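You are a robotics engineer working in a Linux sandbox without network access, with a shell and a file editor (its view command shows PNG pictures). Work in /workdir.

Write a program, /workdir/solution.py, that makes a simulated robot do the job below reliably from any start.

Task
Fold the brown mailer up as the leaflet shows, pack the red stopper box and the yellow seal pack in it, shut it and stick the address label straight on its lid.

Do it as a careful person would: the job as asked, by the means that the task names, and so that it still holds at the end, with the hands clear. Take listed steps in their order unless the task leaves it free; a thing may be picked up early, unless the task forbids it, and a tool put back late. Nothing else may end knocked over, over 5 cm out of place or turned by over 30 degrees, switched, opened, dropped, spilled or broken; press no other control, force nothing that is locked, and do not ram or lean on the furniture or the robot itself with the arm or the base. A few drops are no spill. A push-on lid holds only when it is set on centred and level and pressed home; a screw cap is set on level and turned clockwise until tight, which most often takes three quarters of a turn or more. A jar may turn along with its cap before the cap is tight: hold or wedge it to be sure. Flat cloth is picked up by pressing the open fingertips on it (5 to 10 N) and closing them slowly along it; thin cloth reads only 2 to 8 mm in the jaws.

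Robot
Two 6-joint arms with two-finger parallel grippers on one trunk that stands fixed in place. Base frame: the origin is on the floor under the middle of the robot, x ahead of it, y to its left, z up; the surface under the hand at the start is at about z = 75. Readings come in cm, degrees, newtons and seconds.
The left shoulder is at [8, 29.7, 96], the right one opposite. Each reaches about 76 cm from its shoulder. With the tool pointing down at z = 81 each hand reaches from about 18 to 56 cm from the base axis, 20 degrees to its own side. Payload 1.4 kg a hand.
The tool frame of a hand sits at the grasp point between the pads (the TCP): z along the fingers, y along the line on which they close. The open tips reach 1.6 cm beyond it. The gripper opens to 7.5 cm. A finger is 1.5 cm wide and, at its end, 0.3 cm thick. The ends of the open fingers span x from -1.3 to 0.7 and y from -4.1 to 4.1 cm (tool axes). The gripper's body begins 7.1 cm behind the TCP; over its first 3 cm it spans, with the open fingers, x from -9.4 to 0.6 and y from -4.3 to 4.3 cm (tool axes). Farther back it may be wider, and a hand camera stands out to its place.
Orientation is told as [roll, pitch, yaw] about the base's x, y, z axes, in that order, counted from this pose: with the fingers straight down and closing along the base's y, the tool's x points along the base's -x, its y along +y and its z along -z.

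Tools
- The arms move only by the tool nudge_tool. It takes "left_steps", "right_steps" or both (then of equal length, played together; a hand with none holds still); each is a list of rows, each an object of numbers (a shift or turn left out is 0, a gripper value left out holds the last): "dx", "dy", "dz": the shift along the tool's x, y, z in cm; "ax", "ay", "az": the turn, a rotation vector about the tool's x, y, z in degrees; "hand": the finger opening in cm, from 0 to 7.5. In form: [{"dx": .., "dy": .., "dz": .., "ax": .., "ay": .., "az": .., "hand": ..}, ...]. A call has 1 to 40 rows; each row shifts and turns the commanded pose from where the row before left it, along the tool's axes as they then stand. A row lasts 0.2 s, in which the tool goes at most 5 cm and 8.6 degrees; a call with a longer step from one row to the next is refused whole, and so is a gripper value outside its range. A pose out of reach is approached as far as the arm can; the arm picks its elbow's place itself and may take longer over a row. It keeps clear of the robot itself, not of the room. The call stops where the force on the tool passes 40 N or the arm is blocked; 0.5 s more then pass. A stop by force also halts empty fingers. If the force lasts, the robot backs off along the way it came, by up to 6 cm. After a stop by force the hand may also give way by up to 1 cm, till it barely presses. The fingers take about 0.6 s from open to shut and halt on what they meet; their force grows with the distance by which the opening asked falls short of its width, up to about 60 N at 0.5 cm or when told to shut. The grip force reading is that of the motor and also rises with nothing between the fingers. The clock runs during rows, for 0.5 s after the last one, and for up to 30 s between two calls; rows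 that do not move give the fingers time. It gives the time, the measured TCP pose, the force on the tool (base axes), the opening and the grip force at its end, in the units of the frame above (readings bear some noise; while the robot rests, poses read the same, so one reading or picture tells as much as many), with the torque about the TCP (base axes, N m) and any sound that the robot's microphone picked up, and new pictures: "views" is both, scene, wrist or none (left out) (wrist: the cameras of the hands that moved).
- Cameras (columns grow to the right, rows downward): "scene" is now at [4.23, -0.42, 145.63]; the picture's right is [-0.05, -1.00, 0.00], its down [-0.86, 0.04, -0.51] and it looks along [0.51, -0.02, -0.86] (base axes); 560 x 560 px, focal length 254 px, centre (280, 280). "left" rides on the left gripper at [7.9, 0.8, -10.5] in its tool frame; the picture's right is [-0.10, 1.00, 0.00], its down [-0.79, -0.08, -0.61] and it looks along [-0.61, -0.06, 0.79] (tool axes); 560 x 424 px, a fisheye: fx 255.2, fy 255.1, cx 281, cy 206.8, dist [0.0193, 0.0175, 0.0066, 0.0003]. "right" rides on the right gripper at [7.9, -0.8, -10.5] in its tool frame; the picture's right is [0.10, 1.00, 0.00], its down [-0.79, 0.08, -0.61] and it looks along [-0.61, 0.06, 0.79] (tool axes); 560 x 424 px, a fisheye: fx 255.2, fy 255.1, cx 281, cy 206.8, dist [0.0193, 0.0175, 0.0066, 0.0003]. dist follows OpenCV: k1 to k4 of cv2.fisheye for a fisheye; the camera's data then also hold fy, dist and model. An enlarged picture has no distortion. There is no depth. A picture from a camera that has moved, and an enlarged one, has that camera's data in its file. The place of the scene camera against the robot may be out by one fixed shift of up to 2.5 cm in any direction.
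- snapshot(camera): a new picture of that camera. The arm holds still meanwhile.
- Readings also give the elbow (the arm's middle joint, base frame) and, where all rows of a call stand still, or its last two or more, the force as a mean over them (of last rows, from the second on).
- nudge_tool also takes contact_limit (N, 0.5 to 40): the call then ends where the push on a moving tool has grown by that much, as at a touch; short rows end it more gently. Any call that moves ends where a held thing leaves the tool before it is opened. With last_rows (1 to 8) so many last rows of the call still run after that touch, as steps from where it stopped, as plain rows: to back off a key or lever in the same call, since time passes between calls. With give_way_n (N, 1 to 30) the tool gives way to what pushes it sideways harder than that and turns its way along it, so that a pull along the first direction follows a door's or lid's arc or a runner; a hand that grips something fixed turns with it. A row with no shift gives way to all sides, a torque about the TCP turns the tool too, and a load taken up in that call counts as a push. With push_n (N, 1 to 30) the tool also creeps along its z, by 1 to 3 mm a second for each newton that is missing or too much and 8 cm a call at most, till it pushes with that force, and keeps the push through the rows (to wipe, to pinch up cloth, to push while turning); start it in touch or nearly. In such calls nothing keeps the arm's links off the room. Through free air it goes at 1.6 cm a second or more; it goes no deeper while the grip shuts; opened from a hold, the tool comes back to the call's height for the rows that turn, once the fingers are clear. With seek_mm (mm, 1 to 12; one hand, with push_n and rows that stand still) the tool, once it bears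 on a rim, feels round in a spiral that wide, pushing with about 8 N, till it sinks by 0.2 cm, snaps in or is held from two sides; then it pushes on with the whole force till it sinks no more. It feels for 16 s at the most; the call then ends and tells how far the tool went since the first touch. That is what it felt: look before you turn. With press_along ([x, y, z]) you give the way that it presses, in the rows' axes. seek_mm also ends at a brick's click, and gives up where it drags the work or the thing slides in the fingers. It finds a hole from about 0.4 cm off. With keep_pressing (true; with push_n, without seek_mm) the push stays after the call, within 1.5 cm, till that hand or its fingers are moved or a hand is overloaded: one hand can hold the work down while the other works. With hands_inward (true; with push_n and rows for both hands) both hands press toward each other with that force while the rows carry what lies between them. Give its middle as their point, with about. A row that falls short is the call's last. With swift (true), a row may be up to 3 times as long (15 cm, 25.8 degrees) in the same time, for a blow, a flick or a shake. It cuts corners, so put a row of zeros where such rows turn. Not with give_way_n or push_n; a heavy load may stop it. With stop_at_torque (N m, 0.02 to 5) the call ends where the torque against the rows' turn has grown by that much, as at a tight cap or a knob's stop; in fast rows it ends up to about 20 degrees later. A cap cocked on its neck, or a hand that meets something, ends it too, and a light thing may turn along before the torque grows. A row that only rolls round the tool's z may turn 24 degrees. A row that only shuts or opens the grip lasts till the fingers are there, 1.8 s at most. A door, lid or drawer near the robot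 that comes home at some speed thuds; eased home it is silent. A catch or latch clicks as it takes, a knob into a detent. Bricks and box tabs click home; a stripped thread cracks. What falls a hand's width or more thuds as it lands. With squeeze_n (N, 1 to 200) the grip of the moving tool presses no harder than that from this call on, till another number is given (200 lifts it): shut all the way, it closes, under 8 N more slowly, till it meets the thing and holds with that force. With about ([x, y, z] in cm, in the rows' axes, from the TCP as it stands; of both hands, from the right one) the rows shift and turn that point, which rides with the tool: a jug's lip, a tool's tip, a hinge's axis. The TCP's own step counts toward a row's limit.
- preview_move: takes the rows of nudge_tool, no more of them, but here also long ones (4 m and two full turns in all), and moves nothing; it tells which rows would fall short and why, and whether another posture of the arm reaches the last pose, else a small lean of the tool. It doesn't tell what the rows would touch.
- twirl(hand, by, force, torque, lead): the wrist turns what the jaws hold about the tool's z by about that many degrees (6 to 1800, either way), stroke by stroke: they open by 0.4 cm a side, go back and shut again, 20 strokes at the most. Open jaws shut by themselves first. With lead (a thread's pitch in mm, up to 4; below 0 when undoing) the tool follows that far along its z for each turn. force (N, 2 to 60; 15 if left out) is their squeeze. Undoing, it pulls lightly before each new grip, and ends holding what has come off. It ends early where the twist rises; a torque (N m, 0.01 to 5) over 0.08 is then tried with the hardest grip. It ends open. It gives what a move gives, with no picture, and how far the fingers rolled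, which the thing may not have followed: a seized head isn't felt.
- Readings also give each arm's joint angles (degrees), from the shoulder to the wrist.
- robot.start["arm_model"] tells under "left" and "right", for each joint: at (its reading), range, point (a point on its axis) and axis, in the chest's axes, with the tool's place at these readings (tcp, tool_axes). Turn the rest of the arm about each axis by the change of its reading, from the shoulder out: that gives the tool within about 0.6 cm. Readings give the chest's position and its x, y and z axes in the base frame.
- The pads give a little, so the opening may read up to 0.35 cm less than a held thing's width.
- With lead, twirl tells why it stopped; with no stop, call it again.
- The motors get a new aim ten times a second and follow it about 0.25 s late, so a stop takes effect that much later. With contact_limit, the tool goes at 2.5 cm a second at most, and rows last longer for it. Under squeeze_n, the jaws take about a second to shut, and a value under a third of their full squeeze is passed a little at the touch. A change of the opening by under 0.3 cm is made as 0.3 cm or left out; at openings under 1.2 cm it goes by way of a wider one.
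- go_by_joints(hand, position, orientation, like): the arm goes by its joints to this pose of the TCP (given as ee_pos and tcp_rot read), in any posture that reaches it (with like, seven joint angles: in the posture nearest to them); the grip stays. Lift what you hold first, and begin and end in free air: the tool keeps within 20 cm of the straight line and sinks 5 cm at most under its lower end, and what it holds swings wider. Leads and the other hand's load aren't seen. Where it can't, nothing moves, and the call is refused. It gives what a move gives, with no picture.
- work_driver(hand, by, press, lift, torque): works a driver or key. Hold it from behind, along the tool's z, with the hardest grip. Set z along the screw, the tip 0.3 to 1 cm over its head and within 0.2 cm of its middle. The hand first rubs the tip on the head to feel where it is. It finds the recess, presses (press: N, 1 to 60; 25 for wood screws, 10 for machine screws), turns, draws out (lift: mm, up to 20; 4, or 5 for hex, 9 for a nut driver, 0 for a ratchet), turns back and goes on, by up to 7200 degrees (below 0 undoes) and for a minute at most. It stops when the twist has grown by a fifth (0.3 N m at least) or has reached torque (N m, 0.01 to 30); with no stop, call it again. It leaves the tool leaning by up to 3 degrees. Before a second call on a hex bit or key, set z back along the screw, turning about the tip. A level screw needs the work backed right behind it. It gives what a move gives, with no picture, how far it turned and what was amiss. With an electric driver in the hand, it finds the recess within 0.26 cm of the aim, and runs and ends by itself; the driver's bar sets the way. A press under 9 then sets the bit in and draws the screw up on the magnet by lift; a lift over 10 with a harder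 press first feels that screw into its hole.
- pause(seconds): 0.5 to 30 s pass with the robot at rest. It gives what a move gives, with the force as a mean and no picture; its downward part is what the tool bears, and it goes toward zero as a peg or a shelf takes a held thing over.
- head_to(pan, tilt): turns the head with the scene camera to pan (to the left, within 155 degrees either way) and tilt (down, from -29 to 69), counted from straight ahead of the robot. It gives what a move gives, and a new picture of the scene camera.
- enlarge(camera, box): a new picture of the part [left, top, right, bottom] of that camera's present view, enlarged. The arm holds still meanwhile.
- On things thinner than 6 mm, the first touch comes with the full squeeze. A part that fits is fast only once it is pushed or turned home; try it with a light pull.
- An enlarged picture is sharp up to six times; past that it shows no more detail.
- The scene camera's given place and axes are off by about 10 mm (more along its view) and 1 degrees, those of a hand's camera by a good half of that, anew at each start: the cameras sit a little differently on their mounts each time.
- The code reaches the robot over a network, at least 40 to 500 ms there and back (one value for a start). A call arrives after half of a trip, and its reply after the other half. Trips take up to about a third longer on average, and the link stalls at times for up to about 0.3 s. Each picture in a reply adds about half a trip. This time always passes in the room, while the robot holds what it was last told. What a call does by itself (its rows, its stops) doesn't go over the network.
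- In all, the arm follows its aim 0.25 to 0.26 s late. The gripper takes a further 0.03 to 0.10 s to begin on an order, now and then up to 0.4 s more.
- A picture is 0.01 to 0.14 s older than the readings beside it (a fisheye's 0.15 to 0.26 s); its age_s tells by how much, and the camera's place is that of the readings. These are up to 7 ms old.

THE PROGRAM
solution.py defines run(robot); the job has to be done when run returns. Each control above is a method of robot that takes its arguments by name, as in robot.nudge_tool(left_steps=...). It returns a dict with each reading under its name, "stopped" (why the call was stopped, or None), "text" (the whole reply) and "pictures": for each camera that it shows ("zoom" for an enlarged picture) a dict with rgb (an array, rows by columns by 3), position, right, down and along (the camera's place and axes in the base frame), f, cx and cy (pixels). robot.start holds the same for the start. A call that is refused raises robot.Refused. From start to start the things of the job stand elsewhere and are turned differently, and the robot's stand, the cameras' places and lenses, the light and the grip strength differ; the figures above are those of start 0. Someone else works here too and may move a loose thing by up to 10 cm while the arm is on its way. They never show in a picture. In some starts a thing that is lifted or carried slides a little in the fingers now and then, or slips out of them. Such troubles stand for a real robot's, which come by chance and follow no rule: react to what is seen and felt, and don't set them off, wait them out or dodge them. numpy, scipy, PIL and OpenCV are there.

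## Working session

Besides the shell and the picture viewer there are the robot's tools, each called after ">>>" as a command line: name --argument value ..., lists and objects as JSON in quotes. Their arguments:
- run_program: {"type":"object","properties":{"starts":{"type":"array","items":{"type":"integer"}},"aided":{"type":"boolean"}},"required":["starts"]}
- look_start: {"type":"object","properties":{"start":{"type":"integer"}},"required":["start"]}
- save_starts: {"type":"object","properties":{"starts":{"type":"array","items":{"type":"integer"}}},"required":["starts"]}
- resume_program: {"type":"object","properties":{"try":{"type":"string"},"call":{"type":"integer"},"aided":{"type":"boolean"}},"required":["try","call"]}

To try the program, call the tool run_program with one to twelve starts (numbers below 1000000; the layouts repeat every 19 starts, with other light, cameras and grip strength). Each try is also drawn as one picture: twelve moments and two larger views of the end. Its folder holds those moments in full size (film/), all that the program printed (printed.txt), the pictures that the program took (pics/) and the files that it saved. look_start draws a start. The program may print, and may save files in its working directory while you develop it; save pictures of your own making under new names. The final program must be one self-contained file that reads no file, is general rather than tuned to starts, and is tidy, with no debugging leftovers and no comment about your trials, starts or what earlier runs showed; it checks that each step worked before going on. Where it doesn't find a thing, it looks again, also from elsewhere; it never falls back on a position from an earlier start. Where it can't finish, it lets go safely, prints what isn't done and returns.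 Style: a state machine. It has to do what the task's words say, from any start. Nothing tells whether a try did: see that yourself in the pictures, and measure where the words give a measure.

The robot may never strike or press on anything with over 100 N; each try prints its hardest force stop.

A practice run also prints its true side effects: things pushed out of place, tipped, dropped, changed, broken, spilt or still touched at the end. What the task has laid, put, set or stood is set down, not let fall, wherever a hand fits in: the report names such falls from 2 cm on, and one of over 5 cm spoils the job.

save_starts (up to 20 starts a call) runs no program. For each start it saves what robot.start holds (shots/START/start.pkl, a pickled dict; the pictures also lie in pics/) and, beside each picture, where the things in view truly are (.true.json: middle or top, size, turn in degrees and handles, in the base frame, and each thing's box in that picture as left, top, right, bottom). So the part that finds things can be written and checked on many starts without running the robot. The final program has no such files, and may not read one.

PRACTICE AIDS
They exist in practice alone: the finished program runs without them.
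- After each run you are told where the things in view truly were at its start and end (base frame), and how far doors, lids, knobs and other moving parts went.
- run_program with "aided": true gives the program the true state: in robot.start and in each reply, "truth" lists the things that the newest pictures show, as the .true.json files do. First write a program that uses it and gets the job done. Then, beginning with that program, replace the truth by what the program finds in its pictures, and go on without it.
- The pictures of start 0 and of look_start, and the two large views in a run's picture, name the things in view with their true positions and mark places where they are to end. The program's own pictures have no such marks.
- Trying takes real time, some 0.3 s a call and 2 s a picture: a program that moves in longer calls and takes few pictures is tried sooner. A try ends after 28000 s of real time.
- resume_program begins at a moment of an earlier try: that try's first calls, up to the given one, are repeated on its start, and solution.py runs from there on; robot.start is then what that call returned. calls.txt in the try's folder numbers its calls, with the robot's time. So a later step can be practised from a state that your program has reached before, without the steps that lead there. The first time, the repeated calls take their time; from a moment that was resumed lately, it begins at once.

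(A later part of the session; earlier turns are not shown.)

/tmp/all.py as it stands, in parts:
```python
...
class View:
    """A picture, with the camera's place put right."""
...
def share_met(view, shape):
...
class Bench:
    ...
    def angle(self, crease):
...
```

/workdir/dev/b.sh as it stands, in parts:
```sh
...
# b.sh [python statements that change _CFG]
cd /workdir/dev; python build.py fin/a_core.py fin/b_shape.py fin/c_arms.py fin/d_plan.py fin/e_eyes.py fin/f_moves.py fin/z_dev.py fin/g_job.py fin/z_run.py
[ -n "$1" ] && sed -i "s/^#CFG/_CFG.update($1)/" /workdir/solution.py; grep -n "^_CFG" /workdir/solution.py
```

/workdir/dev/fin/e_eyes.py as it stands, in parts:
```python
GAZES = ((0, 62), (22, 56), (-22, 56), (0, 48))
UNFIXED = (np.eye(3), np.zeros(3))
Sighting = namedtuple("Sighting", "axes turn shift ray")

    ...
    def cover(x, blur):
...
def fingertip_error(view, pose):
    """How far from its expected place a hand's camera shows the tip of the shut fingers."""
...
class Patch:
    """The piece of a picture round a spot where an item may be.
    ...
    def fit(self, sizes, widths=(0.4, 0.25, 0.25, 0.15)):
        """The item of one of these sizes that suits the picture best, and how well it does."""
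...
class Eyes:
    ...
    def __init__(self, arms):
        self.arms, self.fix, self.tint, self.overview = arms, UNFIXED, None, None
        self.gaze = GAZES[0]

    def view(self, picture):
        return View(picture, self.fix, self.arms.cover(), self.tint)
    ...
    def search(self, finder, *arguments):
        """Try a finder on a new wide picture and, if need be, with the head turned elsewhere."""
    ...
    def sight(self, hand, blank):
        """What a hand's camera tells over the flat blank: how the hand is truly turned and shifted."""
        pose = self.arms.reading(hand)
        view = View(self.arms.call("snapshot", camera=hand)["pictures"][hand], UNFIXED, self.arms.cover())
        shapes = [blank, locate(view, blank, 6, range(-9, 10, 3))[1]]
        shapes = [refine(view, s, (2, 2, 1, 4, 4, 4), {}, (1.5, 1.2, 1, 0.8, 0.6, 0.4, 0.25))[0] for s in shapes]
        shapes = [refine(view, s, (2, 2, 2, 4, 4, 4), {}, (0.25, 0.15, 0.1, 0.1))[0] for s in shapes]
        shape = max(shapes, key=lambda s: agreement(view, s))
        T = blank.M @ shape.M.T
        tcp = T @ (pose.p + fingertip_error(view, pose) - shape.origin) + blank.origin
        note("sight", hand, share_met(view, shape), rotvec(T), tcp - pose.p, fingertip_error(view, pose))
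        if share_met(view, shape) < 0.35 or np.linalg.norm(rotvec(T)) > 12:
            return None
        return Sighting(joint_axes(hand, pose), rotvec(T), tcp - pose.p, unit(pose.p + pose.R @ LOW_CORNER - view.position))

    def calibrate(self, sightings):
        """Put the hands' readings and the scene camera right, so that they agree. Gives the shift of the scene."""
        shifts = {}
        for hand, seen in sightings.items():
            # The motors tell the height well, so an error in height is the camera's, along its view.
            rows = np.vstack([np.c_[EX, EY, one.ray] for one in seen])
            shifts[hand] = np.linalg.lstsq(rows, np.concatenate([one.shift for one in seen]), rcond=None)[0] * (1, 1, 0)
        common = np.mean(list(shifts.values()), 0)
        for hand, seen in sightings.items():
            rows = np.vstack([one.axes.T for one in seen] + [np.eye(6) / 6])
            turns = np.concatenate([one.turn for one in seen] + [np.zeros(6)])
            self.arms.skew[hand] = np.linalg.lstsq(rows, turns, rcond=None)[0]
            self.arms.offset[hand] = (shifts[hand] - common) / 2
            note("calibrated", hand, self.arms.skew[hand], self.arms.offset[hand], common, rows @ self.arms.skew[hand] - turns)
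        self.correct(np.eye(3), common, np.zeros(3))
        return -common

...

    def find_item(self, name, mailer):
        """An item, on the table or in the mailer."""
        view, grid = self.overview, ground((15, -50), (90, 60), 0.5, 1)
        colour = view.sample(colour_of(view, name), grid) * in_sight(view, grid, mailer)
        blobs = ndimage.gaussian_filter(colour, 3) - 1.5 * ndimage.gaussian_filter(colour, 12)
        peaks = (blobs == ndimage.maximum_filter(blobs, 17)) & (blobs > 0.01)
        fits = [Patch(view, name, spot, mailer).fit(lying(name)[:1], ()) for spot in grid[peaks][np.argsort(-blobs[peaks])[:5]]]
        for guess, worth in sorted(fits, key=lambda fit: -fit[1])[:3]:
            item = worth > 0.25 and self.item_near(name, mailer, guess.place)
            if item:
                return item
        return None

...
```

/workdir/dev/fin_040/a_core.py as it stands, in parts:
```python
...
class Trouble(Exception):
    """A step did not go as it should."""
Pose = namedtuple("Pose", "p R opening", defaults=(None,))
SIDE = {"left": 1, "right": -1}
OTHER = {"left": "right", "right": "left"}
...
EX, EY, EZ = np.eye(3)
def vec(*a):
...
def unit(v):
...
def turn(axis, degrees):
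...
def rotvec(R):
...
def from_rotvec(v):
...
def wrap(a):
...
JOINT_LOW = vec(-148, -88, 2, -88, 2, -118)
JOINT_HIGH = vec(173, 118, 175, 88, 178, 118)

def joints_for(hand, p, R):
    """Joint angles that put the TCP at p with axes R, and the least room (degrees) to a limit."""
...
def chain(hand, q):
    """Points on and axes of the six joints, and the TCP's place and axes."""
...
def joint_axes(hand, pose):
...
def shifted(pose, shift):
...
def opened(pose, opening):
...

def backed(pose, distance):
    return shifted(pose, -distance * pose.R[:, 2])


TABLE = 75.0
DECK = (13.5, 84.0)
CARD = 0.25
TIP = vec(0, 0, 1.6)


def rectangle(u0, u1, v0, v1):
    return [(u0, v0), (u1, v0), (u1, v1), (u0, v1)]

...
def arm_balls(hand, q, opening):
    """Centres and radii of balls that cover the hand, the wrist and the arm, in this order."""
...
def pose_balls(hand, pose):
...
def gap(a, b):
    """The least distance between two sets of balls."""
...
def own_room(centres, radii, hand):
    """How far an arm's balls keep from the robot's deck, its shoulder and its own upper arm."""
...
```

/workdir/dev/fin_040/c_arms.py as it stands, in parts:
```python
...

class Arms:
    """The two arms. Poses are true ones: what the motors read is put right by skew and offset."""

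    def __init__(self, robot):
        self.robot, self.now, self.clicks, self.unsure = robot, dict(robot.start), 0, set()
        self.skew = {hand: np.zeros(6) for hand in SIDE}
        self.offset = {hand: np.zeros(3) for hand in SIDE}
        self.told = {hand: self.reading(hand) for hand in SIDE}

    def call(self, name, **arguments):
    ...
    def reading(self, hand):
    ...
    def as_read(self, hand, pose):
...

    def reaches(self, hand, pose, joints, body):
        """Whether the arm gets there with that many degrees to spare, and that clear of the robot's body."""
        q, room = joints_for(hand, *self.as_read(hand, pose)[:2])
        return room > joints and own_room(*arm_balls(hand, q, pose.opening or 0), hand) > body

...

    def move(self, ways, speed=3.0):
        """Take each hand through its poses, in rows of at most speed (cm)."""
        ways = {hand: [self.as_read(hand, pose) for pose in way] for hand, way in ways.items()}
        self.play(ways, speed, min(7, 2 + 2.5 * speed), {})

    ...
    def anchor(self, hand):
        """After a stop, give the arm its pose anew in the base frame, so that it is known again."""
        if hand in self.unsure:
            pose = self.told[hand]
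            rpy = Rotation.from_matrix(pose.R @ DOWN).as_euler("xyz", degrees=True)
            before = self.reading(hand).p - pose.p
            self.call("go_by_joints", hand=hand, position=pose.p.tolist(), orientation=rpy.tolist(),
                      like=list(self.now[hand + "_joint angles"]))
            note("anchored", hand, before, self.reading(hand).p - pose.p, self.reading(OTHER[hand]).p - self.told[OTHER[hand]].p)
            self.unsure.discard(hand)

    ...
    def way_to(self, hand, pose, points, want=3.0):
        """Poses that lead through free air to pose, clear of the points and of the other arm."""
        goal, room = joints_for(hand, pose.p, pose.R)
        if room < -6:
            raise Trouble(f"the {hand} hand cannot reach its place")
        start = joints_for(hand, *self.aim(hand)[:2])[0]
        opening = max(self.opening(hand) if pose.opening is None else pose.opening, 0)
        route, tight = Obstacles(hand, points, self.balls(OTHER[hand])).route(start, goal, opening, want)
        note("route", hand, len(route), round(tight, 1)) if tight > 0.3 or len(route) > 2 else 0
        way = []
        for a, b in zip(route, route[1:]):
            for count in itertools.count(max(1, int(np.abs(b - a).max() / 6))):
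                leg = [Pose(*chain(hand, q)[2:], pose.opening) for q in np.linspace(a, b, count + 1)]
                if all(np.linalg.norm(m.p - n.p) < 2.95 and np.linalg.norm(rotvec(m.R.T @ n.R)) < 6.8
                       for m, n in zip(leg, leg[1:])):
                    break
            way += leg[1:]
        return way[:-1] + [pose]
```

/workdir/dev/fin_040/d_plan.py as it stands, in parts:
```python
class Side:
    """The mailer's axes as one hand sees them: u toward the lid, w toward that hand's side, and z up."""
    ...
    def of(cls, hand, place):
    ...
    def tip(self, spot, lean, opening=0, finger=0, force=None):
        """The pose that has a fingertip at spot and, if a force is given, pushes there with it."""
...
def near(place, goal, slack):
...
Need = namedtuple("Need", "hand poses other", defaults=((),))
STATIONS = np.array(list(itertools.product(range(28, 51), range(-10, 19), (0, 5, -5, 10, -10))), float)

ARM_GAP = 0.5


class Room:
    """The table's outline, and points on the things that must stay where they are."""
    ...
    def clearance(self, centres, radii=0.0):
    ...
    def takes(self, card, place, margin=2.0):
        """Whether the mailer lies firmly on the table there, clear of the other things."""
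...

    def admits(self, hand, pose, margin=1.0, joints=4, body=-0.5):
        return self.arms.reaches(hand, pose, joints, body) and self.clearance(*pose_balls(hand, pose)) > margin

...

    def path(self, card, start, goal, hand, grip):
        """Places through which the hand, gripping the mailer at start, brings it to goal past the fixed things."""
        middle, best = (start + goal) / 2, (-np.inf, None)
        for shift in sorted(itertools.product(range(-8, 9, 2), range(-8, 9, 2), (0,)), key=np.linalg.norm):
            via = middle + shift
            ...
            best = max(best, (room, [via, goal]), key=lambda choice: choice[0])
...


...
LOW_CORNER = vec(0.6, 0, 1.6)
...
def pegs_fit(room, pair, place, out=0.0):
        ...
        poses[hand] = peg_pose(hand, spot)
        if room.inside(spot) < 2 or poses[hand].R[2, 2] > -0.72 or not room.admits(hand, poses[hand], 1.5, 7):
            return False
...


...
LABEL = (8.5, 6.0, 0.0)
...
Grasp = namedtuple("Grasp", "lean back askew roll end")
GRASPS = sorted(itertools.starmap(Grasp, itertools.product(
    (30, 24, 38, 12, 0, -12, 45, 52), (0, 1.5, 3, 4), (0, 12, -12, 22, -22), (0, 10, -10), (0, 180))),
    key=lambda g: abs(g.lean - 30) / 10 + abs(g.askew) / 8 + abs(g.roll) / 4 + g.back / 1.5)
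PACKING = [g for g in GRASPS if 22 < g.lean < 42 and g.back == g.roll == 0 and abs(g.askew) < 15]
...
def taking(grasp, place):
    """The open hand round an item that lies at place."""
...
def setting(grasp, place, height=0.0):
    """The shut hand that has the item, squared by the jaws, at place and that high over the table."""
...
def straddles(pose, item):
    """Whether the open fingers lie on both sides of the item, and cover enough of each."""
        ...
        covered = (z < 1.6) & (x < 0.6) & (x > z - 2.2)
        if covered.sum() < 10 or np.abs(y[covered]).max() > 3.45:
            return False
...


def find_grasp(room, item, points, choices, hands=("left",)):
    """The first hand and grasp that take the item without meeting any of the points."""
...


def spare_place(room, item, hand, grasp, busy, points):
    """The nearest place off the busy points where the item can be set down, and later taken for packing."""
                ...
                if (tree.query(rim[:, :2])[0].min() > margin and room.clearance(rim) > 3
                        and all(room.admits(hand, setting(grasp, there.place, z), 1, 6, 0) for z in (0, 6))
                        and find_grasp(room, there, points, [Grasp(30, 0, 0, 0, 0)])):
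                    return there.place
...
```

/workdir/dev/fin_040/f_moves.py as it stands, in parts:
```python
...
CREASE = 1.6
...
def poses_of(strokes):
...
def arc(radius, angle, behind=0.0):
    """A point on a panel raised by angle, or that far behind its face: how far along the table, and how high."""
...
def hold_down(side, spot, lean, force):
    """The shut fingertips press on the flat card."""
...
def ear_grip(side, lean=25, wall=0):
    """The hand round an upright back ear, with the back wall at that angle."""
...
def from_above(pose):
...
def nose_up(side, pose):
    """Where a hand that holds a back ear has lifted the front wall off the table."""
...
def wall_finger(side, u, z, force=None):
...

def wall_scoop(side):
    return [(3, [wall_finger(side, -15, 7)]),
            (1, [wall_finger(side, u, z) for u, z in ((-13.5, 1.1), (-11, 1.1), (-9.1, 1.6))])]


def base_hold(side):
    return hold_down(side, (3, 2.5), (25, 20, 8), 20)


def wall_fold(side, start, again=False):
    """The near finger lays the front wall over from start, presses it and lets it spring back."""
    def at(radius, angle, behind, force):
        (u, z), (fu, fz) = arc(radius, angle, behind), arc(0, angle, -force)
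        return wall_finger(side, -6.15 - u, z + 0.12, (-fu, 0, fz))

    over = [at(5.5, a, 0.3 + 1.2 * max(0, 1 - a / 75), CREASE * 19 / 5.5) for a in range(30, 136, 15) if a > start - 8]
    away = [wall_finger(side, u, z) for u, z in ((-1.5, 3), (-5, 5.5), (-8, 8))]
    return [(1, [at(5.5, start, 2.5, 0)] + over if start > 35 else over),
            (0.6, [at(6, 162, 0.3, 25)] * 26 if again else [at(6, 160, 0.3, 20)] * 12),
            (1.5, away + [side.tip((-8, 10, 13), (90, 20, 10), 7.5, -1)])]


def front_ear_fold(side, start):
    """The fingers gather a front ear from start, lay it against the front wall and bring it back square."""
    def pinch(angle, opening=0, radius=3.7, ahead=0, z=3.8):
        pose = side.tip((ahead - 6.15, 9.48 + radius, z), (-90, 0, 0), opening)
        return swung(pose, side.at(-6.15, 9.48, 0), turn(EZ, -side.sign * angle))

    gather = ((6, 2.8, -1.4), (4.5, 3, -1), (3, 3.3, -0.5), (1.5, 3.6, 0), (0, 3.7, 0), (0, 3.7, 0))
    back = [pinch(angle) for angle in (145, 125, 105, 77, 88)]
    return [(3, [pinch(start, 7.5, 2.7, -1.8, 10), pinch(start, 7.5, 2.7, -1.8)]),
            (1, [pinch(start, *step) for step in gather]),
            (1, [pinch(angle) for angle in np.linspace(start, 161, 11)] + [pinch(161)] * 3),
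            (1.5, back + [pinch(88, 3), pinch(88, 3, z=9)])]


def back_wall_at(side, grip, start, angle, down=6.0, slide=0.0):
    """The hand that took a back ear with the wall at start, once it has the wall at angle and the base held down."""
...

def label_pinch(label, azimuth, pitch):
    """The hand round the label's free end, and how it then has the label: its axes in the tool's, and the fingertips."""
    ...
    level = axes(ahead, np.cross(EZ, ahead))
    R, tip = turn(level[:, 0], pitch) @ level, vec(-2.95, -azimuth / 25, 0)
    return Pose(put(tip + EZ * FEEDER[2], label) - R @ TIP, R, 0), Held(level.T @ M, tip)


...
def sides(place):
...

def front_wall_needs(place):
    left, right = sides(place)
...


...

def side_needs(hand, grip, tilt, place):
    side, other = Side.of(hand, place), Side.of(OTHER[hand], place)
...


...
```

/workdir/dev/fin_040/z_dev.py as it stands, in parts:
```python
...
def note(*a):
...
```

```bash
cd /workdir/runs; for s in 19 20 21 23 24 27 29 32 34 36; do echo "--- $s"; grep -v '^[0-9]*    \.' 040_start$s/log.txt | awk '/== raise_front_wall 1/{p=1} /== fold_front_ears 1/{p=0} p' | grep -v "item\|route" | cut -c1-130 | tail -n +2 | head -22; done
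```

```text
--- 19
67   look 0.85 [40.0,8.4,-17.0] front wall 1
71   T Rbear 93
71   look 0.86 [40.0,8.4,-17.0]
76   T M [42.1,5.4,75.2] -3.0 0; Rbear 92
76   look 0.89 [42.0,5.4,-1.8]
86   T M [42.9,5.2,75.6] -2.0 4; fwall 15; bwall 4; Lbear 91; Louter 1
86   look 0.72 [42.9,5.3,-0.9] front wall 21
93   T M [42.9,5.2,75.1] -1.0 0; Lfear -39; Louter 0; Rfear -39; fwall 92
93   look 0.84 [42.8,5.2,-0.3] left front ear -35 right front ear -40
93 == raise_front_wall 2 t 232.70
94   look 0.84 [42.8,5.2,-0.3] front wall 91
--- 20
--- 21
--- 23
86   look 0.82 [34.1,1.8,0.4] front wall 1
90   look 0.82 [34.1,1.8,0.4]
95   T M [41.1,3.0,75.2] 0.0 0
95   look 0.88 [41.1,4.0,-0.6]
98   !! stopped stopped in row 8 (right hand): the force on the tool passed its limit at 40 N (the readings are from after the sto
98 TROUBLE stopped in row 8 (right hand): the force on the tool passed its limit at 40 N (the readings are from after the stop); t
101   !! right hand out of reach, approached as far as the arm can row 2 (row 2: the arm would meet the robot's body; short by 0.5
106 anchored right [-0.0,0.1,0.2] [-0.0,-0.1,0.1] [-0.6,0.3,-0.8]
108 anchored left [-0.4,0.1,0.3] [-0.5,-0.2,-0.4] [-0.1,-0.0,0.1]
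108 == raise_front_wall 2 t 232.20
109   T M [43.5,2.5,75.2] 0.0 0
109   look 0.86 [43.6,3.5,-0.2] front wall -1
113   T Lbear 89; bwall -1; tuck 1
113   look 0.88 [43.6,3.5,-0.2]
118   T M [42.7,2.8,75.1] 0.0 0; bwall 1
118   look 0.85 [42.8,3.8,-0.1]
121   !! stopped stopped in row 11 (right hand): the force on the tool passed its limit at 40 N (the readings are from after the s
121 TROUBLE stopped in row 11 (right hand): the force on the tool passed its limit at 40 N (the readings are from after the stop);
129 anchored right [0.0,-0.1,-0.3] [-0.0,-0.1,-0.2] [-0.4,0.1,-0.8]
131 anchored left [-0.2,-0.1,-0.2] [-0.8,-0.4,-0.7] [-0.0,-0.1,-0.2]
131 == raise_front_wall 3 t 272.30
132   T M [43.4,2.7,75.2] 0.0 0
--- 24
101   look 0.85 [34.8,1.3,-1.5] front wall -1
105   T Rbear 92
105   look 0.85 [34.8,1.3,-1.5]
110   T M [42.4,1.7,75.2] -1.0 0; Lbear 89; bwall -1
110   look 0.86 [42.4,1.3,-1.4]
120   T M [43.5,1.6,75.3] 0.0 1; fwall 23; bwall 1; Lbear 91; Louter 1
120   look 0.77 [43.7,1.2,-0.6] front wall 22
127   T M [43.5,1.6,75.1] 0.0 0; Lfear -36; Rfear -36; Louter 0
127   look 0.81 [43.6,1.2,-0.4] left front ear -36 right front ear -37
127 == raise_front_wall 2 t 275.10
128   look 0.81 [43.6,1.2,-0.4] front wall 89
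--- 27
89   look 0.73 [35.5,1.4,3.4] front wall -1
93   T Rbear 91
93   look 0.73 [35.5,1.4,3.4]
98   T M [42.3,2.0,75.2] -2.0 0; Lbear 90; bwall -1; lid 1
98   look 0.82 [42.3,2.1,-1.9]
108   T M [43.2,2.0,75.4] -2.0 2; fwall 18; bwall 2; Lbear 92; Louter 1; lid 0
108   look 0.72 [43.2,2.2,-2.0] front wall 21
115   T M [43.2,2.0,75.1] -2.0 0; Lfear -39; Rfear -39; Louter 0
115   look 0.80 [43.2,2.1,-1.6] left front ear -38 right front ear -36
115 == raise_front_wall 2 t 266.10
116   look 0.80 [43.2,2.1,-1.6] front wall 91
--- 29
114   look 0.81 [35.1,1.3,-0.4] front wall 1
118   look 0.82 [35.1,1.3,-0.3]
123   T M [42.4,1.9,75.2] -1.0 0; Lbear 90
123   look 0.83 [42.4,2.2,-1.0]
133   T M [43.5,1.8,75.2] 0.0 1; fwall 24; bwall 1; Lbear 91; Louter 1
133   look 0.72 [43.6,2.1,-0.3] front wall 23
136   !! right hand out of reach, approached as far as the arm can row 7 (row 7: the arm would meet the other arm; short by 0.7 cm
136 TROUBLE a pose was out of reach
144 anchored right [-0.2,-0.1,-0.7] [-0.1,-0.1,-0.1] [-0.2,-0.1,-0.4]
145 == raise_front_wall 2 t 317.80
146   T M [43.6,1.7,75.1] 0.0 0; Lfear -41; Rfear -41; Louter 0
146   look 0.73 [43.6,2.0,0.3] front wall 93
--- 32
92   look 0.78 [29.4,4.2,-10.5] front wall 2
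96   T Rbear 92
96   look 0.79 [29.4,4.2,-10.5]
101   T M [38.4,6.0,75.2] -7.0 0; Lbear 89; bwall -1
101   look 0.83 [38.4,6.2,-6.7]
102   !! stopped stopped in row 24 (right hand): the arm was blocked (arm near the robot's body); the commanded pose is now the me
102 TROUBLE stopped in row 24 (right hand): the arm was blocked (arm near the robot's body); the commanded pose is now the measure
110 anchored right [0.1,-0.0,-0.2] [0.1,-0.0,-0.2] [-0.1,0.1,-0.5]
112 anchored left [0.1,-0.0,0.0] [0.0,0.1,-0.0] [-0.0,-0.1,-0.1]
112 == raise_front_wall 2 t 269.90
113   look 0.82 [38.4,6.2,-6.6] front wall -1
117   look 0.83 [38.4,6.2,-6.6]
120   T M [38.3,6.3,75.2] -7.0 0; Lbear 90; bwall 0
120   look 0.82 [38.4,6.5,-7.3]
121   !! stopped stopped in row 24 (right hand): the arm was blocked (arm near the robot's body); the commanded pose is now the me
121 TROUBLE stopped in row 24 (right hand): the arm was blocked (arm near the robot's body); the commanded pose is now the measure
129 anchored right [-0.0,-0.1,-0.1] [-0.0,-0.1,-0.1] [-0.2,0.2,-0.5]
131 anchored left [-0.1,0.1,0.1] [-0.1,0.0,0.0] [-0.0,-0.1,-0.1]
131 == raise_front_wall 3 t 307.10
132   T M [38.3,6.4,75.2] -8.0 0; Lbear 89
132   look 0.81 [38.4,6.5,-7.4] front wall -0
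136   look 0.82 [38.4,6.5,-7.4]
--- 34
92   look 0.85 [36.8,6.4,2.8] front wall 1
96   T Rbear 94
96   look 0.85 [36.8,6.4,2.8]
101   T M [40.1,7.0,75.2] 10.0 0; Lbear 90; bwall -1; lid 1
101   look 0.85 [40.0,7.2,9.0]
104   !! right hand out of reach, approached as far as the arm can row 3 (row 3: the arm would meet the robot's body; short by 0.4
104 TROUBLE a pose was out of reach
112 anchored right [0.5,-0.1,-0.2] [0.2,-0.1,-0.0] [-0.1,0.1,-0.5]
113 == raise_front_wall 2 t 279.70
114   T M [40.7,6.7,75.2] 10.0 0; Lbear 91
114   look 0.84 [40.7,6.9,9.6] front wall -0
118   T bwall 0; lid 0; tuck 1
118   look 0.85 [40.7,6.9,9.5]
121   T M [40.6,6.8,75.2] 10.0 0; Lbear 90
121   look 0.85 [40.6,7.0,9.1]
131   T M [41.4,6.8,75.6] 11.0 4; fwall 14; bwall 4; Lbear 92; Louter 1
131   look 0.74 [41.5,7.1,9.3] front wall 20
133   !! stopped stopped in row 19 (right hand): the force on the tool passed its limit at 41 N (the readings are from after the s
133 TROUBLE stopped in row 19 (right hand): the force on the tool passed its limit at 41 N (the readings are from after the stop);
141 anchored right [0.1,-0.3,-0.5] [-0.0,0.0,-0.2] [-0.7,0.1,-0.8]
143 anchored left [0.0,-0.2,0.7] [0.0,0.0,0.1] [0.0,-0.0,-0.2]
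143 == raise_front_wall 3 t 343.40
--- 36
105   look 0.55 [34.8,2.0,-0.4] front wall 1
109   look 0.55 [34.8,2.0,-0.3]
114   T M [42.4,2.2,75.2] -2.0 0; Lbear 90
114   look 0.67 [42.3,2.2,-1.6]
124   T M [43.4,2.1,75.3] -1.0 1; fwall 16; bwall 1; Lbear 91; Louter 1
124   look 0.63 [43.4,2.1,-0.7] front wall 17
131   T M [43.4,2.1,75.1] -1.0 0; Lfear -41; Rfear -41; Louter 0
131   look 0.72 [43.4,2.1,-0.6] left front ear -40 right front ear -40
131 == raise_front_wall 2 t 310.80
132   look 0.72 [43.4,2.1,-0.6] front wall 91
```

```bash
cd /workdir/runs; awk '$1>=126 && $1<=160' 040_start34/log.txt | cut -c1-150; echo; awk '$1>=80 && $1<=93' 040_start19/log.txt | cut -c1-150; echo; awk '$1>=95 && $1<=99' 040_start23/log.txt | cut -c1-150; grep calibrated 040_start23/log.txt
```

```text
126    . l t303 tip [50.1,17.8,77.9] F [-1.6,0.5,1.3] o 0.20
127    . l t304 tip [50.1,17.9,77.9] F [1.8,0.5,-0.6] o 3.00
128    . l t306 tip [50.0,17.9,85.4] F [0.1,0.4,-2.3] o 3.00
129    . l t308 tip [44.4,9.7,76.8] F [-1.8,-0.3,1.3] o 0.00
130    . l t313 tip [44.2,10.0,75.4] F [-0.5,-0.5,20.1] o 0.00
131   T M [41.4,6.8,75.6] 11.0 4; fwall 14; bwall 4; Lbear 92; Louter 1
131   look 0.74 [41.5,7.1,9.3] front wall 20
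132    . r t318 tip [38.8,3.8,78.4] F [-8.8,-2.2,4.0] o 7.50
133   !! stopped stopped in row 19 (right hand): the force on the tool passed its limit at 41 N (the readings are from after the stop); the commanded 
133    . r t323 tip [38.6,3.9,78.1] F [-1.0,-0.3,3.0] o 7.50
133 TROUBLE stopped in row 19 (right hand): the force on the tool passed its limit at 41 N (the readings are from after the stop); the commanded pose 
134    . r t324 tip [38.6,4.0,78.1] F [-1.3,0.3,4.3] o 7.50
135    . r t325 tip [38.6,4.0,78.1] F [-1.5,-0.8,5.1] o 7.50
136    . r t327 tip [35.5,0.8,83.8] F [-0.2,-0.6,-3.5] o 7.50
137    . l t328 tip [45.2,9.5,75.8] F [-0.6,0.7,1.9] o 0.00
138    . l t329 tip [45.2,9.5,75.8] F [-0.2,0.1,1.6] o 0.00
139    . l t332 tip [43.3,11.1,83.5] F [0.1,1.0,-1.2] o 0.00
140    . r t337 tip [22.2,-40.2,97.9] F [0.1,-0.3,0.1] o 0.00
141 anchored right [0.1,-0.3,-0.5] [-0.0,0.0,-0.2] [-0.7,0.1,-0.8]
142    . l t342 tip [21.9,39.7,99.1] F [-1.0,-1.0,-0.8] o 0.00
143 anchored left [0.0,-0.2,0.7] [0.0,0.0,0.1] [0.0,-0.0,-0.2]
143 == raise_front_wall 3 t 343.40
144   T M [43.2,7.0,75.2] 15.0 0; Louter 0; fwall 26
144   look 0.85 [43.2,7.1,14.6] front wall 25
145 item yellow seal pack [52.0,48.1,21.7] 1.80 1.00
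146 item red stopper box [25.1,46.2,-32.3] 2.80 1.01
147    . l t350 tip [51.3,19.2,83.9] F [-4.0,1.1,-0.4] o 4.00
148   T Lwing 1; bwall 0
148   look 0.86 [43.2,7.1,14.6]
149    . l t352 tip [51.5,19.0,78.2] F [0.1,-1.5,1.1] o 4.00
150    . l t353 tip [51.6,19.0,78.2] F [0.1,0.0,1.8] o 0.20
151    . l t354 tip [51.5,18.8,78.3] F [2.8,0.1,2.5] o 0.20
152    . l t355 tip [51.3,18.5,78.4] F [4.0,-0.6,-0.7] o 0.20
153   T M [42.4,7.1,75.2] 12.0 0; Lbear 90; bwall 2
153   look 0.78 [42.4,7.3,11.0]
154    . l t357 tip [50.3,17.9,78.4] F [4.7,-0.1,1.5] o 0.20
155   T M [41.2,6.7,75.1] 11.0 0
155   look 0.78 [41.2,6.9,10.0]
156    . l t359 tip [50.3,18.1,78.4] F [-4.1,2.3,1.0] o 0.20
157    . l t360 tip [50.4,18.0,78.5] F [-0.1,0.3,-0.2] o 3.00
158    . l t362 tip [50.2,18.0,86.0] F [-0.8,0.0,-1.9] o 3.00
159    . l t364 tip [43.9,9.8,76.7] F [-0.2,0.0,0.9] o 0.00
160    . l t368 tip [43.6,10.2,75.1] F [0.8,-0.1,20.4] o 0.00

80    . l t193 tip [53.5,14.2,77.9] F [4.0,-0.6,1.5] o 0.21
81    . l t194 tip [53.5,14.3,77.9] F [-0.5,-0.3,0.6] o 0.21
82    . l t195 tip [53.5,14.3,77.9] F [-0.4,0.0,-0.1] o 3.00
83    . l t197 tip [53.3,14.3,85.5] F [0.6,0.1,-0.3] o 3.00
84    . l t200 tip [46.3,7.9,76.9] F [-3.0,1.8,1.1] o 0.00
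85    . l t204 tip [46.1,8.1,75.3] F [-0.1,0.3,19.1] o 0.00
86   T M [42.9,5.2,75.6] -2.0 4; fwall 15; bwall 4; Lbear 91; Louter 1
86   look 0.72 [42.9,5.3,-0.9] front wall 21
87    . r t209 tip [42.3,3.0,81.4] F [-5.6,-1.4,3.6] o 7.50
88    . r t216 tip [43.5,2.9,79.2] F [-8.7,0.6,20.5] o 7.44
89    . r t221 tip [38.1,-4.9,88.8] F [-0.3,-0.1,-0.1] o 7.50
90    . l t224 tip [46.0,8.2,85.7] F [3.3,-0.8,-0.4] o 0.00
91    . l t228 tip [22.5,40.1,98.4] F [0.3,0.0,0.8] o 0.00
92    . r t233 tip [22.0,-39.8,98.4] F [-3.0,0.7,-1.9] o 0.00
93   T M [42.9,5.2,75.1] -1.0 0; Lfear -39; Louter 0; Rfear -39; fwall 92
93   look 0.84 [42.8,5.2,-0.3] left front ear -35 right front ear -40
93 == raise_front_wall 2 t 232.70

95   T M [41.1,3.0,75.2] 0.0 0
95   look 0.88 [41.1,4.0,-0.6]
96    . r t210 tip [28.7,2.0,84.9] F [0.5,-1.7,0.1] o 7.50
97    . l t212 tip [53.2,13.6,77.3] F [6.7,-3.0,-1.6] o 0.20
98   !! stopped stopped in row 8 (right hand): the force on the tool passed its limit at 40 N (the readings are from after the stop); the commanded po
98    . r t214 tip [29.9,2.3,79.9] F [-0.4,0.5,0.2] o 7.50
98 TROUBLE stopped in row 8 (right hand): the force on the tool passed its limit at 40 N (the readings are from after the stop); the commanded pose is
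99    . r t215 tip [29.9,2.3,79.9] F [-0.4,0.1,0.4] o 7.50
19 calibrated left [-0.5,-2.1,-2.1,-2.1,0.2,0.3] [-0.0,-0.0,-0.0] [2.3,-2.4,0.0] [-0.1,0.1,0.2,0.4,0.1,-0.1,-0.4,-0.1,-0.1,-0.1,-0.3,-0.3,-0.3,0.0,0.1]
19 calibrated right [-2.9,1.4,1.4,1.4,-1.4,1.3] [0.0,0.0,0.0] [2.3,-2.4,0.0] [0.3,-0.2,-0.2,-0.2,-0.0,0.1,-0.0,0.2,0.2,-0.5,0.2,0.2,0.2,-0.2,0.2]
```

```bash
cd /workdir/dev; python - <<'E'
import re
def sub(f,a,b,n=1):
    s=open(f).read(); assert s.count(a)>=1,(f,a); assert n!=1 or s.count(a)==1,(f,a,s.count(a)); open(f,'w').write(s.replace(a,b))
# ---- core
f='fin/a_core.py'
sub(f,"JOINT_HIGH = vec(173, 118, 175, 88, 178, 118)","JOINT_HIGH = vec(76, 118, 175, 88, 178, 118)  # the trunk stops the first joint long before its limit")
sub(f,'''def backed(pose, distance):
    return shifted(pose, -distance * pose.R[:, 2])
''','''def backed(pose, distance):
    return shifted(pose, -distance * pose.R[:, 2])


def apart(a, b):
    """The distance and the angle between two poses."""
    return vec(np.linalg.norm(b.p - a.p), np.linalg.norm(rotvec(a.R.T @ b.R)))


def blend(a, b, shift_share, turn_share):
    return Pose(a.p + shift_share * (b.p - a.p), a.R @ from_rotvec(turn_share * rotvec(a.R.T @ b.R)), b.opening)
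''')
# ---- arms
f='fin/c_arms.py'
sub(f,'''class Arms:''','''def rows_through(poses):
    """The rows of nudge_tool that lead from the first of the poses through the others."""
    rows = []
    for a, b in zip(poses, poses[1:]):
        row = dict(zip(("dx", "dy", "dz", "ax", "ay", "az"), np.r_[(b.p - a.p) @ a.R, rotvec(a.R.T @ b.R)].tolist()))
        rows.append(row if b.opening is None else {**row, "hand": float(b.opening)})
    return rows


def shortfalls(reply):
    """For each hand that the robot halted short of a row's end: the row, and the distance and angle missing."""
    found = {key.split()[0]: re.search(r"row (\\d+).*?(?:short by ([\\d.]+) cm and ([\\d.]+)|$)", str(value))
             for key, value in reply.items() if "out of reach" in key}
    return {hand: (int(match[1]) - 1, vec(match[2] or 0, match[3] or 0)) for hand, match in found.items() if match}


class Arms:''')
s=open(f).read()
a=s.index('    def reaches(');b=s.index('    def move(')
s=s[:a]+'''    def spare(self, hand, pose):
        """How far the arm, with its hand at pose, is from its joints' limits and from the robot's body."""
        q, room = joints_for(hand, *self.as_read(hand, pose)[:2])
        return room, own_room(*arm_balls(hand, q, 4), hand) if room > 0 else -np.inf

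    def may_descend(self, hand, pose):
        """Ask the robot whether it would let the hand come down to a pose that is near its body."""
        way = [self.as_read(hand, shifted(pose, shift)) for shift in ((6, 0, 10), (0, 0, 4.5), (-0.5, 0, -0.5))]
        start, goal = (joints_for(hand, p, R)[0] for p, R, _ in (self.told[hand], way[0]))
        way = [self.told[hand]] + [Pose(*chain(hand, q)[2:]) for q in np.linspace(start, goal, 8)[1:-1]] + way
        return "fall short" not in self.call("preview_move", **{hand + "_steps": rows_through(way)})["text"]

    def divide(self, ways, speed, spin):
        """Cut the ways into rows. Gives for each row the number of the pose that it heads for, and where it ends."""
        legs, ends, last = [], [], self.told
        for leg, poses in enumerate(zip(*ways.values())):
            goals = dict(zip(ways, poses))
            count = max(1, int(np.ceil(np.max([apart(last[hand], goals[hand]) / (speed, spin) for hand in ways]))))
            legs += [leg] * count
            ends += [{hand: blend(last[hand], goals[hand], x, x) for hand in ways} for x in np.arange(1, count + 1) / count]
            last = goals
        return legs, ends

    def play(self, ways, speed, spin, options, misses=0):
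        length = max(map(len, ways.values()))
        ways = {hand: way + way[-1:] * (length - len(way)) for hand, way in ways.items()}
        legs, ends = self.divide(ways, speed, spin)
        while ends:
            stops = [dict(self.told)] + ends[:40]
            rows = {hand + "_steps": rows_through([stop[hand] for stop in stops]) for hand in ways}
            reply = self.call("nudge_tool", **rows, **options)
            if reply["stopped"]:
                # A stop makes both hands' measured poses their commanded ones.
                meant, self.told = self.told, {hand: self.reading(hand) for hand in SIDE}
                self.unsure.update(SIDE)
                row = re.search(r"row (\\d+).*left the tool", reply["stopped"])
                if not row:
                    raise Trouble(reply["stopped"])
                leg = legs[np.clip(int(row[1]) - 1, 0, len(legs) - 1)]
                rest = {hand: ways[hand][leg:] if hand in ways else [opened(meant[hand], None)] for hand in SIDE}
                return self.play(rest, speed, spin, {}, misses)
            short = shortfalls(reply)
            if short:
                row = min(row for row, _ in short.values())
                self.told.update(stops[row + 1])
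                rest = {hand: way[legs[row]:] for hand, way in ways.items()}
                for hand, (_, missing) in short.items():
                    start, end = stops[row][hand], stops[row + 1][hand]
                    self.told[hand] = blend(start, end, *np.maximum(1 - missing / (apart(start, end) + 1e-6), 0))
                    self.unsure.add(hand)
                if misses > 4:
                    raise Trouble("the way was out of reach")
                rest.update({hand: self.cut_short(hand, rest[hand]) for hand in short})
                return self.play(rest, speed, spin, options, misses + 1)
            self.told.update(stops[-1])
            legs, ends = legs[40:], ends[40:]

    def cut_short(self, hand, way):
        """The rest of a way whose first pose the hand has fallen short of, if it got near enough."""
        missed = [np.allclose(pose.p, way[0].p) for pose in way]
        if (apart(self.told[hand], way[0]) > ((1.2, 8) if missed[-1] else (3.5, 15))).any():
            raise Trouble("a pose was out of reach")
        return [opened(self.told[hand], pose.opening) if skip else pose for pose, skip in zip(way, missed)]

'''+s[b:]
s=s.replace('''            before = self.reading(hand).p - pose.p
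''','').replace('''            note("anchored", hand, before, self.reading(hand).p - pose.p, self.reading(OTHER[hand]).p - self.told[OTHER[hand]].p)
''','''            note("anchored", hand, self.reading(hand).p - pose.p)
''')
s=s.replace('''                if all(np.linalg.norm(m.p - n.p) < 2.95 and np.linalg.norm(rotvec(m.R.T @ n.R)) < 6.8
                       for m, n in zip(leg, leg[1:])):''','''                if all((apart(m, n) < (2.95, 6.8)).all() for m, n in zip(leg, leg[1:])):''')
open(f,'w').write(s)
# ---- plan
f='fin/d_plan.py'
s=open(f).read()
s=s.replace('''

ARM_GAP = 0.5
''','''ROOMY, TIGHT = (6, 0.3), (3, -0.5)  # to spare: degrees to a joint's limit, cm to the robot's body
ARM_GAP = 0.5
''')
a=s.index('    def admits(');b=s.index('    def path(')
s=s[:a]+'''    def admits(self, hand, pose, margin=1.0, spare=(4, 0)):
        return all(np.greater(self.arms.spare(hand, pose), spare)) and self.clearance(*pose_balls(hand, pose)) > margin

    def allows(self, needs, spare=(4, 0)):
        """Whether each hand can take its poses while the other one stands at the last of its own."""
        checks = [[(hand, pose) for pose in poses] + [(OTHER[hand], pose) for pose in other] for hand, poses, other in needs]
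        return (all(joints_for(hand, pose.p, pose.R)[1] > spare[0] - 2 for hand, pose in itertools.chain(*checks))
                and all(self.admits(hand, pose, 1, spare) for hand, pose in itertools.chain(*checks))
                and all(gap(pose_balls(hand, pose), pose_balls(OTHER[hand], other[-1])) > ARM_GAP
                        for hand, poses, other in needs if other for pose in poses))

    def choose(self, ways, needs, place):
        """The first of the ways to do a step whose needs are met at place; one with room to spare if there is any."""
        return next((way for spare in (ROOMY, TIGHT) for way in ways if self.allows(needs(*way, place), spare)), None)

    def station(self, wish, card, needs, ways=((),)):
        """The place nearest the wish where the mailer has room and the needs of one of the ways are met."""
        nearest = STATIONS[np.argsort(np.linalg.norm((STATIONS - wish) * (1, 1, 0.5), axis=1), kind="stable")]
        for spare, count in ((ROOMY, 150), (TIGHT, 1200)):
            for place in nearest[:count]:
                if self.takes(card, place, 1.5) and any(self.allows(needs(*way, place), spare) for way in ways):
                    return place
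        raise Trouble("found no room to work on the mailer")

'''+s[b:]
s=s.replace("not room.admits(hand, poses[hand], 1.5, 7)","not room.admits(hand, poses[hand], 1.5, (7, 0))")
s=s.replace('''    (30, 24, 38, 12, 0, -12, 45, 52), (0, 1.5, 3, 4), (0, 12, -12, 22, -22), (0, 10, -10), (0, 180))),
    key=lambda g: abs(g.lean - 30) / 10 + abs(g.askew) / 8 + abs(g.roll) / 4 + g.back / 1.5)''','''    (30, 24, 38, 12, 0, -12, 45, 52), (0, 1, 2, 3), (0, 12, -12, 17, -17, 22, -22), (0, 10, -10), (0, 180))),
    key=lambda g: abs(g.lean - 30) / 10 + abs(g.askew) / 8 + abs(g.roll) / 4 + g.back ** 2 / 2.5)''')
s=s.replace("covered.sum() < 10","covered.sum() < 20")
a=s.index('def find_grasp(');b=s.index('def spare_place(')
s=s[:a]+'''def find_grasp(room, item, points, choices, hands=("left",), doubt=-2.5):
    """The first hand and grasp that take the item without meeting any of the points.

    Where the arm would come near the robot's body, though less near than doubt, the robot is asked.
    """
    tree = cKDTree(points[points[:, 2] > TABLE + 0.7])
    for joints, hand, grasp in itertools.product((5, 2.5), hands, choices):
        pose = taking(grasp, item.place)
        if not (all(room.admits(hand, p, 0.5, (joints, doubt)) for p in (pose, shifted(pose, 4 * EZ)))
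                and straddles(pose, item)):
            continue
        centres, radii = pose_balls(hand, pose)
        if (tree.query(centres)[0] - radii).min() > -0.1:
            body = room.arms.spare(hand, pose)[1]
            if body > CLEAR_OF_BODY or room.arms.may_descend(hand, pose):
                return hand, grasp
            doubt = min(body + 0.2, CLEAR_OF_BODY)
    return None


'''+s[b:]
s=s.replace("ARM_GAP = 0.5\n","ARM_GAP, CLEAR_OF_BODY = 0.5, 1.2\n")
s=s.replace("setting(grasp, there.place, z), 1, 6, 0) for z in (0, 6))","setting(grasp, there.place, z), 1, (6, CLEAR_OF_BODY)) for z in (0, 6))")
s=s.replace("find_grasp(room, there, points, [Grasp(30, 0, 0, 0, 0)])","find_grasp(room, there, points, PACKING[:1], doubt=CLEAR_OF_BODY)")
open(f,'w').write(s)
# ---- eyes
f='fin/e_eyes.py'
sub(f,'"axes turn shift ray"','"axes turn shift ray tip tint"')
sub(f,'''        self.gaze = GAZES[0]

''','''        self.gaze, self.hand_cameras = GAZES[0], {}

''')
sub(f,'''        tcp = T @ (pose.p + fingertip_error(view, pose) - shape.origin) + blank.origin
        note("sight", hand, share_met(view, shape), rotvec(T), tcp - pose.p, fingertip_error(view, pose))''','''        error = fingertip_error(view, pose)
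        tcp = T @ (pose.p + error - shape.origin) + blank.origin
        note("sight", hand, share_met(view, shape), rotvec(T), tcp - pose.p, error @ pose.R)''')
sub(f,'''        return Sighting(joint_axes(hand, pose), rotvec(T), tcp - pose.p, unit(pose.p + pose.R @ LOW_CORNER - view.position))''','''        ray = unit(pose.p + pose.R @ LOW_CORNER - view.position)
        return Sighting(joint_axes(hand, pose), rotvec(T), tcp - pose.p, ray, error @ pose.R, view.tint)''')
sub(f,'''            self.arms.offset[hand] = (shifts[hand] - common) / 2
''','''            # A hand that is pitched against its reading also lies a little higher or lower than that.
            self.arms.offset[hand] = (shifts[hand] - common) / 2 - 0.085 * self.arms.skew[hand][1:4].sum() * EZ
            self.hand_cameras[hand] = np.median([one.tip for one in seen], 0), seen[0].tint
''')
sub(f,'''    def find_item(self''','''    def item_below(self, hand, name, mailer, item):
        """Where a hand's camera shows an item against the fingers, if it shows it near its expected place."""
        picture = self.arms.call("snapshot", camera=hand)["pictures"][hand]
        read, true, (error, tint) = self.arms.reading(hand), self.arms.pose(hand), self.hand_cameras[hand]
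        T = true.R @ read.R.T
        view = View(picture, (T, true.p - T @ (read.p + read.R @ error)), self.arms.cover(), tint)
        seen, worth = Patch(view, name, item.place, mailer).fit([item.size], (0.4, 0.25, 0.25))
        off = (seen.place - item.place) @ turn(EZ, item.place[2])
        off[2] = wrap(2 * off[2]) / 2
        note("below", name, item.place, off, worth)
        if worth < 0.6 or not near(off, 0, (3.5, 3, 15)):
            return None
        return item._replace(place=item.place + turn(EZ, item.place[2]) @ (off * (0.5, 1, 1)))

    def find_item(self''')
# ---- moves
f='fin/f_moves.py'
s=open(f).read()
a=s.index('def wall_scoop(');b=s.index('def front_ear_fold(')
s=s[:a]+'''def wall_scoop(side):
    return [(3, [wall_finger(side, -15, 7)]),
            (1, [wall_finger(side, u, z) for u, z in ((-13.5, 1.5), (-11, 1.5), (-9.1, 1.7))])]


def front_hold(side):
    return hold_down(side, (-1.5, 5), (25, 25, 8), 18)


def base_hold(side):
    return hold_down(side, (3, 2.5), (25, 20, 8), 20)


def wall_push(side, angle, radius=5.5, force=CREASE * 19 / 5.5, gap=0.0):
    """The near finger on the outer face of the front wall, which stands at angle."""
    (u, z), (fu, fz) = arc(radius, angle, gap + 0.3 + 1.2 * max(0, 1 - angle / 75)), arc(0, angle, -force)
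    return wall_finger(side, -6.15 - u, z + 0.12, (-fu, 0, fz))


def wall_start(side):
    """The finger under the front wall gives its crease a first bend."""
    return [(1, [wall_push(side, angle) for angle in (30, 45, 60, 75, 85, 85, 85)]),
            (1.5, [wall_push(side, angle, force=0) for angle in (60, 42)] + [wall_push(side, 36, force=0, gap=1)])]


def wall_fold(side, start, again=False):
    """The near finger lays the front wall over from start, presses it and lets it spring back."""
    over = [wall_push(side, angle) for angle in range(45, 136, 15) if angle > start]
    away = [wall_finger(side, u, z) for u, z in ((-2, 3), (-5, 5.5), (-8, 8))]
    return [(1, [wall_push(side, start, force=0, gap=1.5)] + over),
            (0.6, [wall_push(side, 162, 6, 25)] * 26 if again else [wall_push(side, 160, 6, 20)] * 12),
            (1.5, away + [side.tip((-8, 10, 13), (90, 20, 10), 7.5, -1)])]


'''+s[b:]
a=s.index('def front_wall_needs(');b=s.index('def side_needs(')
s=s[:a]+'''FRONT_WALL_WAYS = list(itertools.product(("right", "left"), (25, 35)))


def wall_fold_needs(hand, place):
    side, other = Side.of(hand, place), Side.of(OTHER[hand], place)
    return [Need(hand, poses_of(wall_fold(side, 36)), poses_of(base_hold(other)))]


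def front_wall_needs(hand, lean, place):
    side, other = Side.of(hand, place), Side.of(OTHER[hand], place)
    grip = ear_grip(other, lean)
    return [Need(hand, poses_of(wall_scoop(side)), from_above(grip) + [nose_up(other, grip)]),
            Need(hand, poses_of(wall_start(side)), poses_of(front_hold(other))), *wall_fold_needs(hand, place)]


def front_ears_needs(place):
    left, right = sides(place)
    grip = ear_grip(left, -2)
    return [Need("left", poses_of(front_ear_fold(left, 10))[::3], from_above(ear_grip(right, 8))),
            Need("right", poses_of(front_ear_fold(right, 10))[::3], from_above(grip)),
            Need("right", from_above(ear_grip(right, 5, 37)), [back_wall_at(left, grip, 0, 38)])]


'''+s[b:]
s=s.replace("def label_pinch(label, azimuth, pitch):","def label_pinch(label, azimuth, pitch, bite=2.1):").replace("vec(-2.95, -azimuth / 25, 0)","vec(bite - LABEL[0] / 2, -azimuth / 25, 0)")
open(f,'w').write(s)
E
grep -n "admits\|reaches\|allows" fin/*.py | cut -c1-170
```

```text
fin/d_plan.py:89:    def admits(self, hand, pose, margin=1.0, spare=(4, 0)):
fin/d_plan.py:92:    def allows(self, needs, spare=(4, 0)):
fin/d_plan.py:96:                and all(self.admits(hand, pose, 1, spare) for hand, pose in itertools.chain(*checks))
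fin/d_plan.py:102:        return next((way for spare in (ROOMY, TIGHT) for way in ways if self.allows(needs(*way, place), spare)), None)
fin/d_plan.py:109:                if self.takes(card, place, 1.5) and any(self.allows(needs(*way, place), spare) for way in ways):
fin/d_plan.py:118:            room = self.clearance(sweep(card, [start, via, goal])) if self.admits(hand, carried(grip, start, via)) else -1
fin/d_plan.py:152:        if room.inside(spot) < 2 or poses[hand].R[2, 2] > -0.72 or not room.admits(hand, poses[hand], 1.5, (7, 0)):
fin/d_plan.py:244:        if not (all(room.admits(hand, p, 0.5, (joints, doubt)) for p in (pose, shifted(pose, 4 * EZ)))
fin/d_plan.py:269:                        and all(room.admits(hand, setting(grasp, there.place, z), 1, (6, CLEAR_OF_BODY)) for z in (0, 6))
fin/g_job.py:328:            if self.room.allows(back_ear_needs(hand, lean, self.place)):
fin/g_job.py:334:        if len(flat) == 1 and self.room.admits(hand, ear_grip(self.side(hand))):
fin/g_job.py:367:        if wall < 15 or not self.room.allows(front_wall_needs(self.place)):
fin/g_job.py:716:            if all(self.room.admits("right", pose, -0.6, joints) for pose in poses):
```

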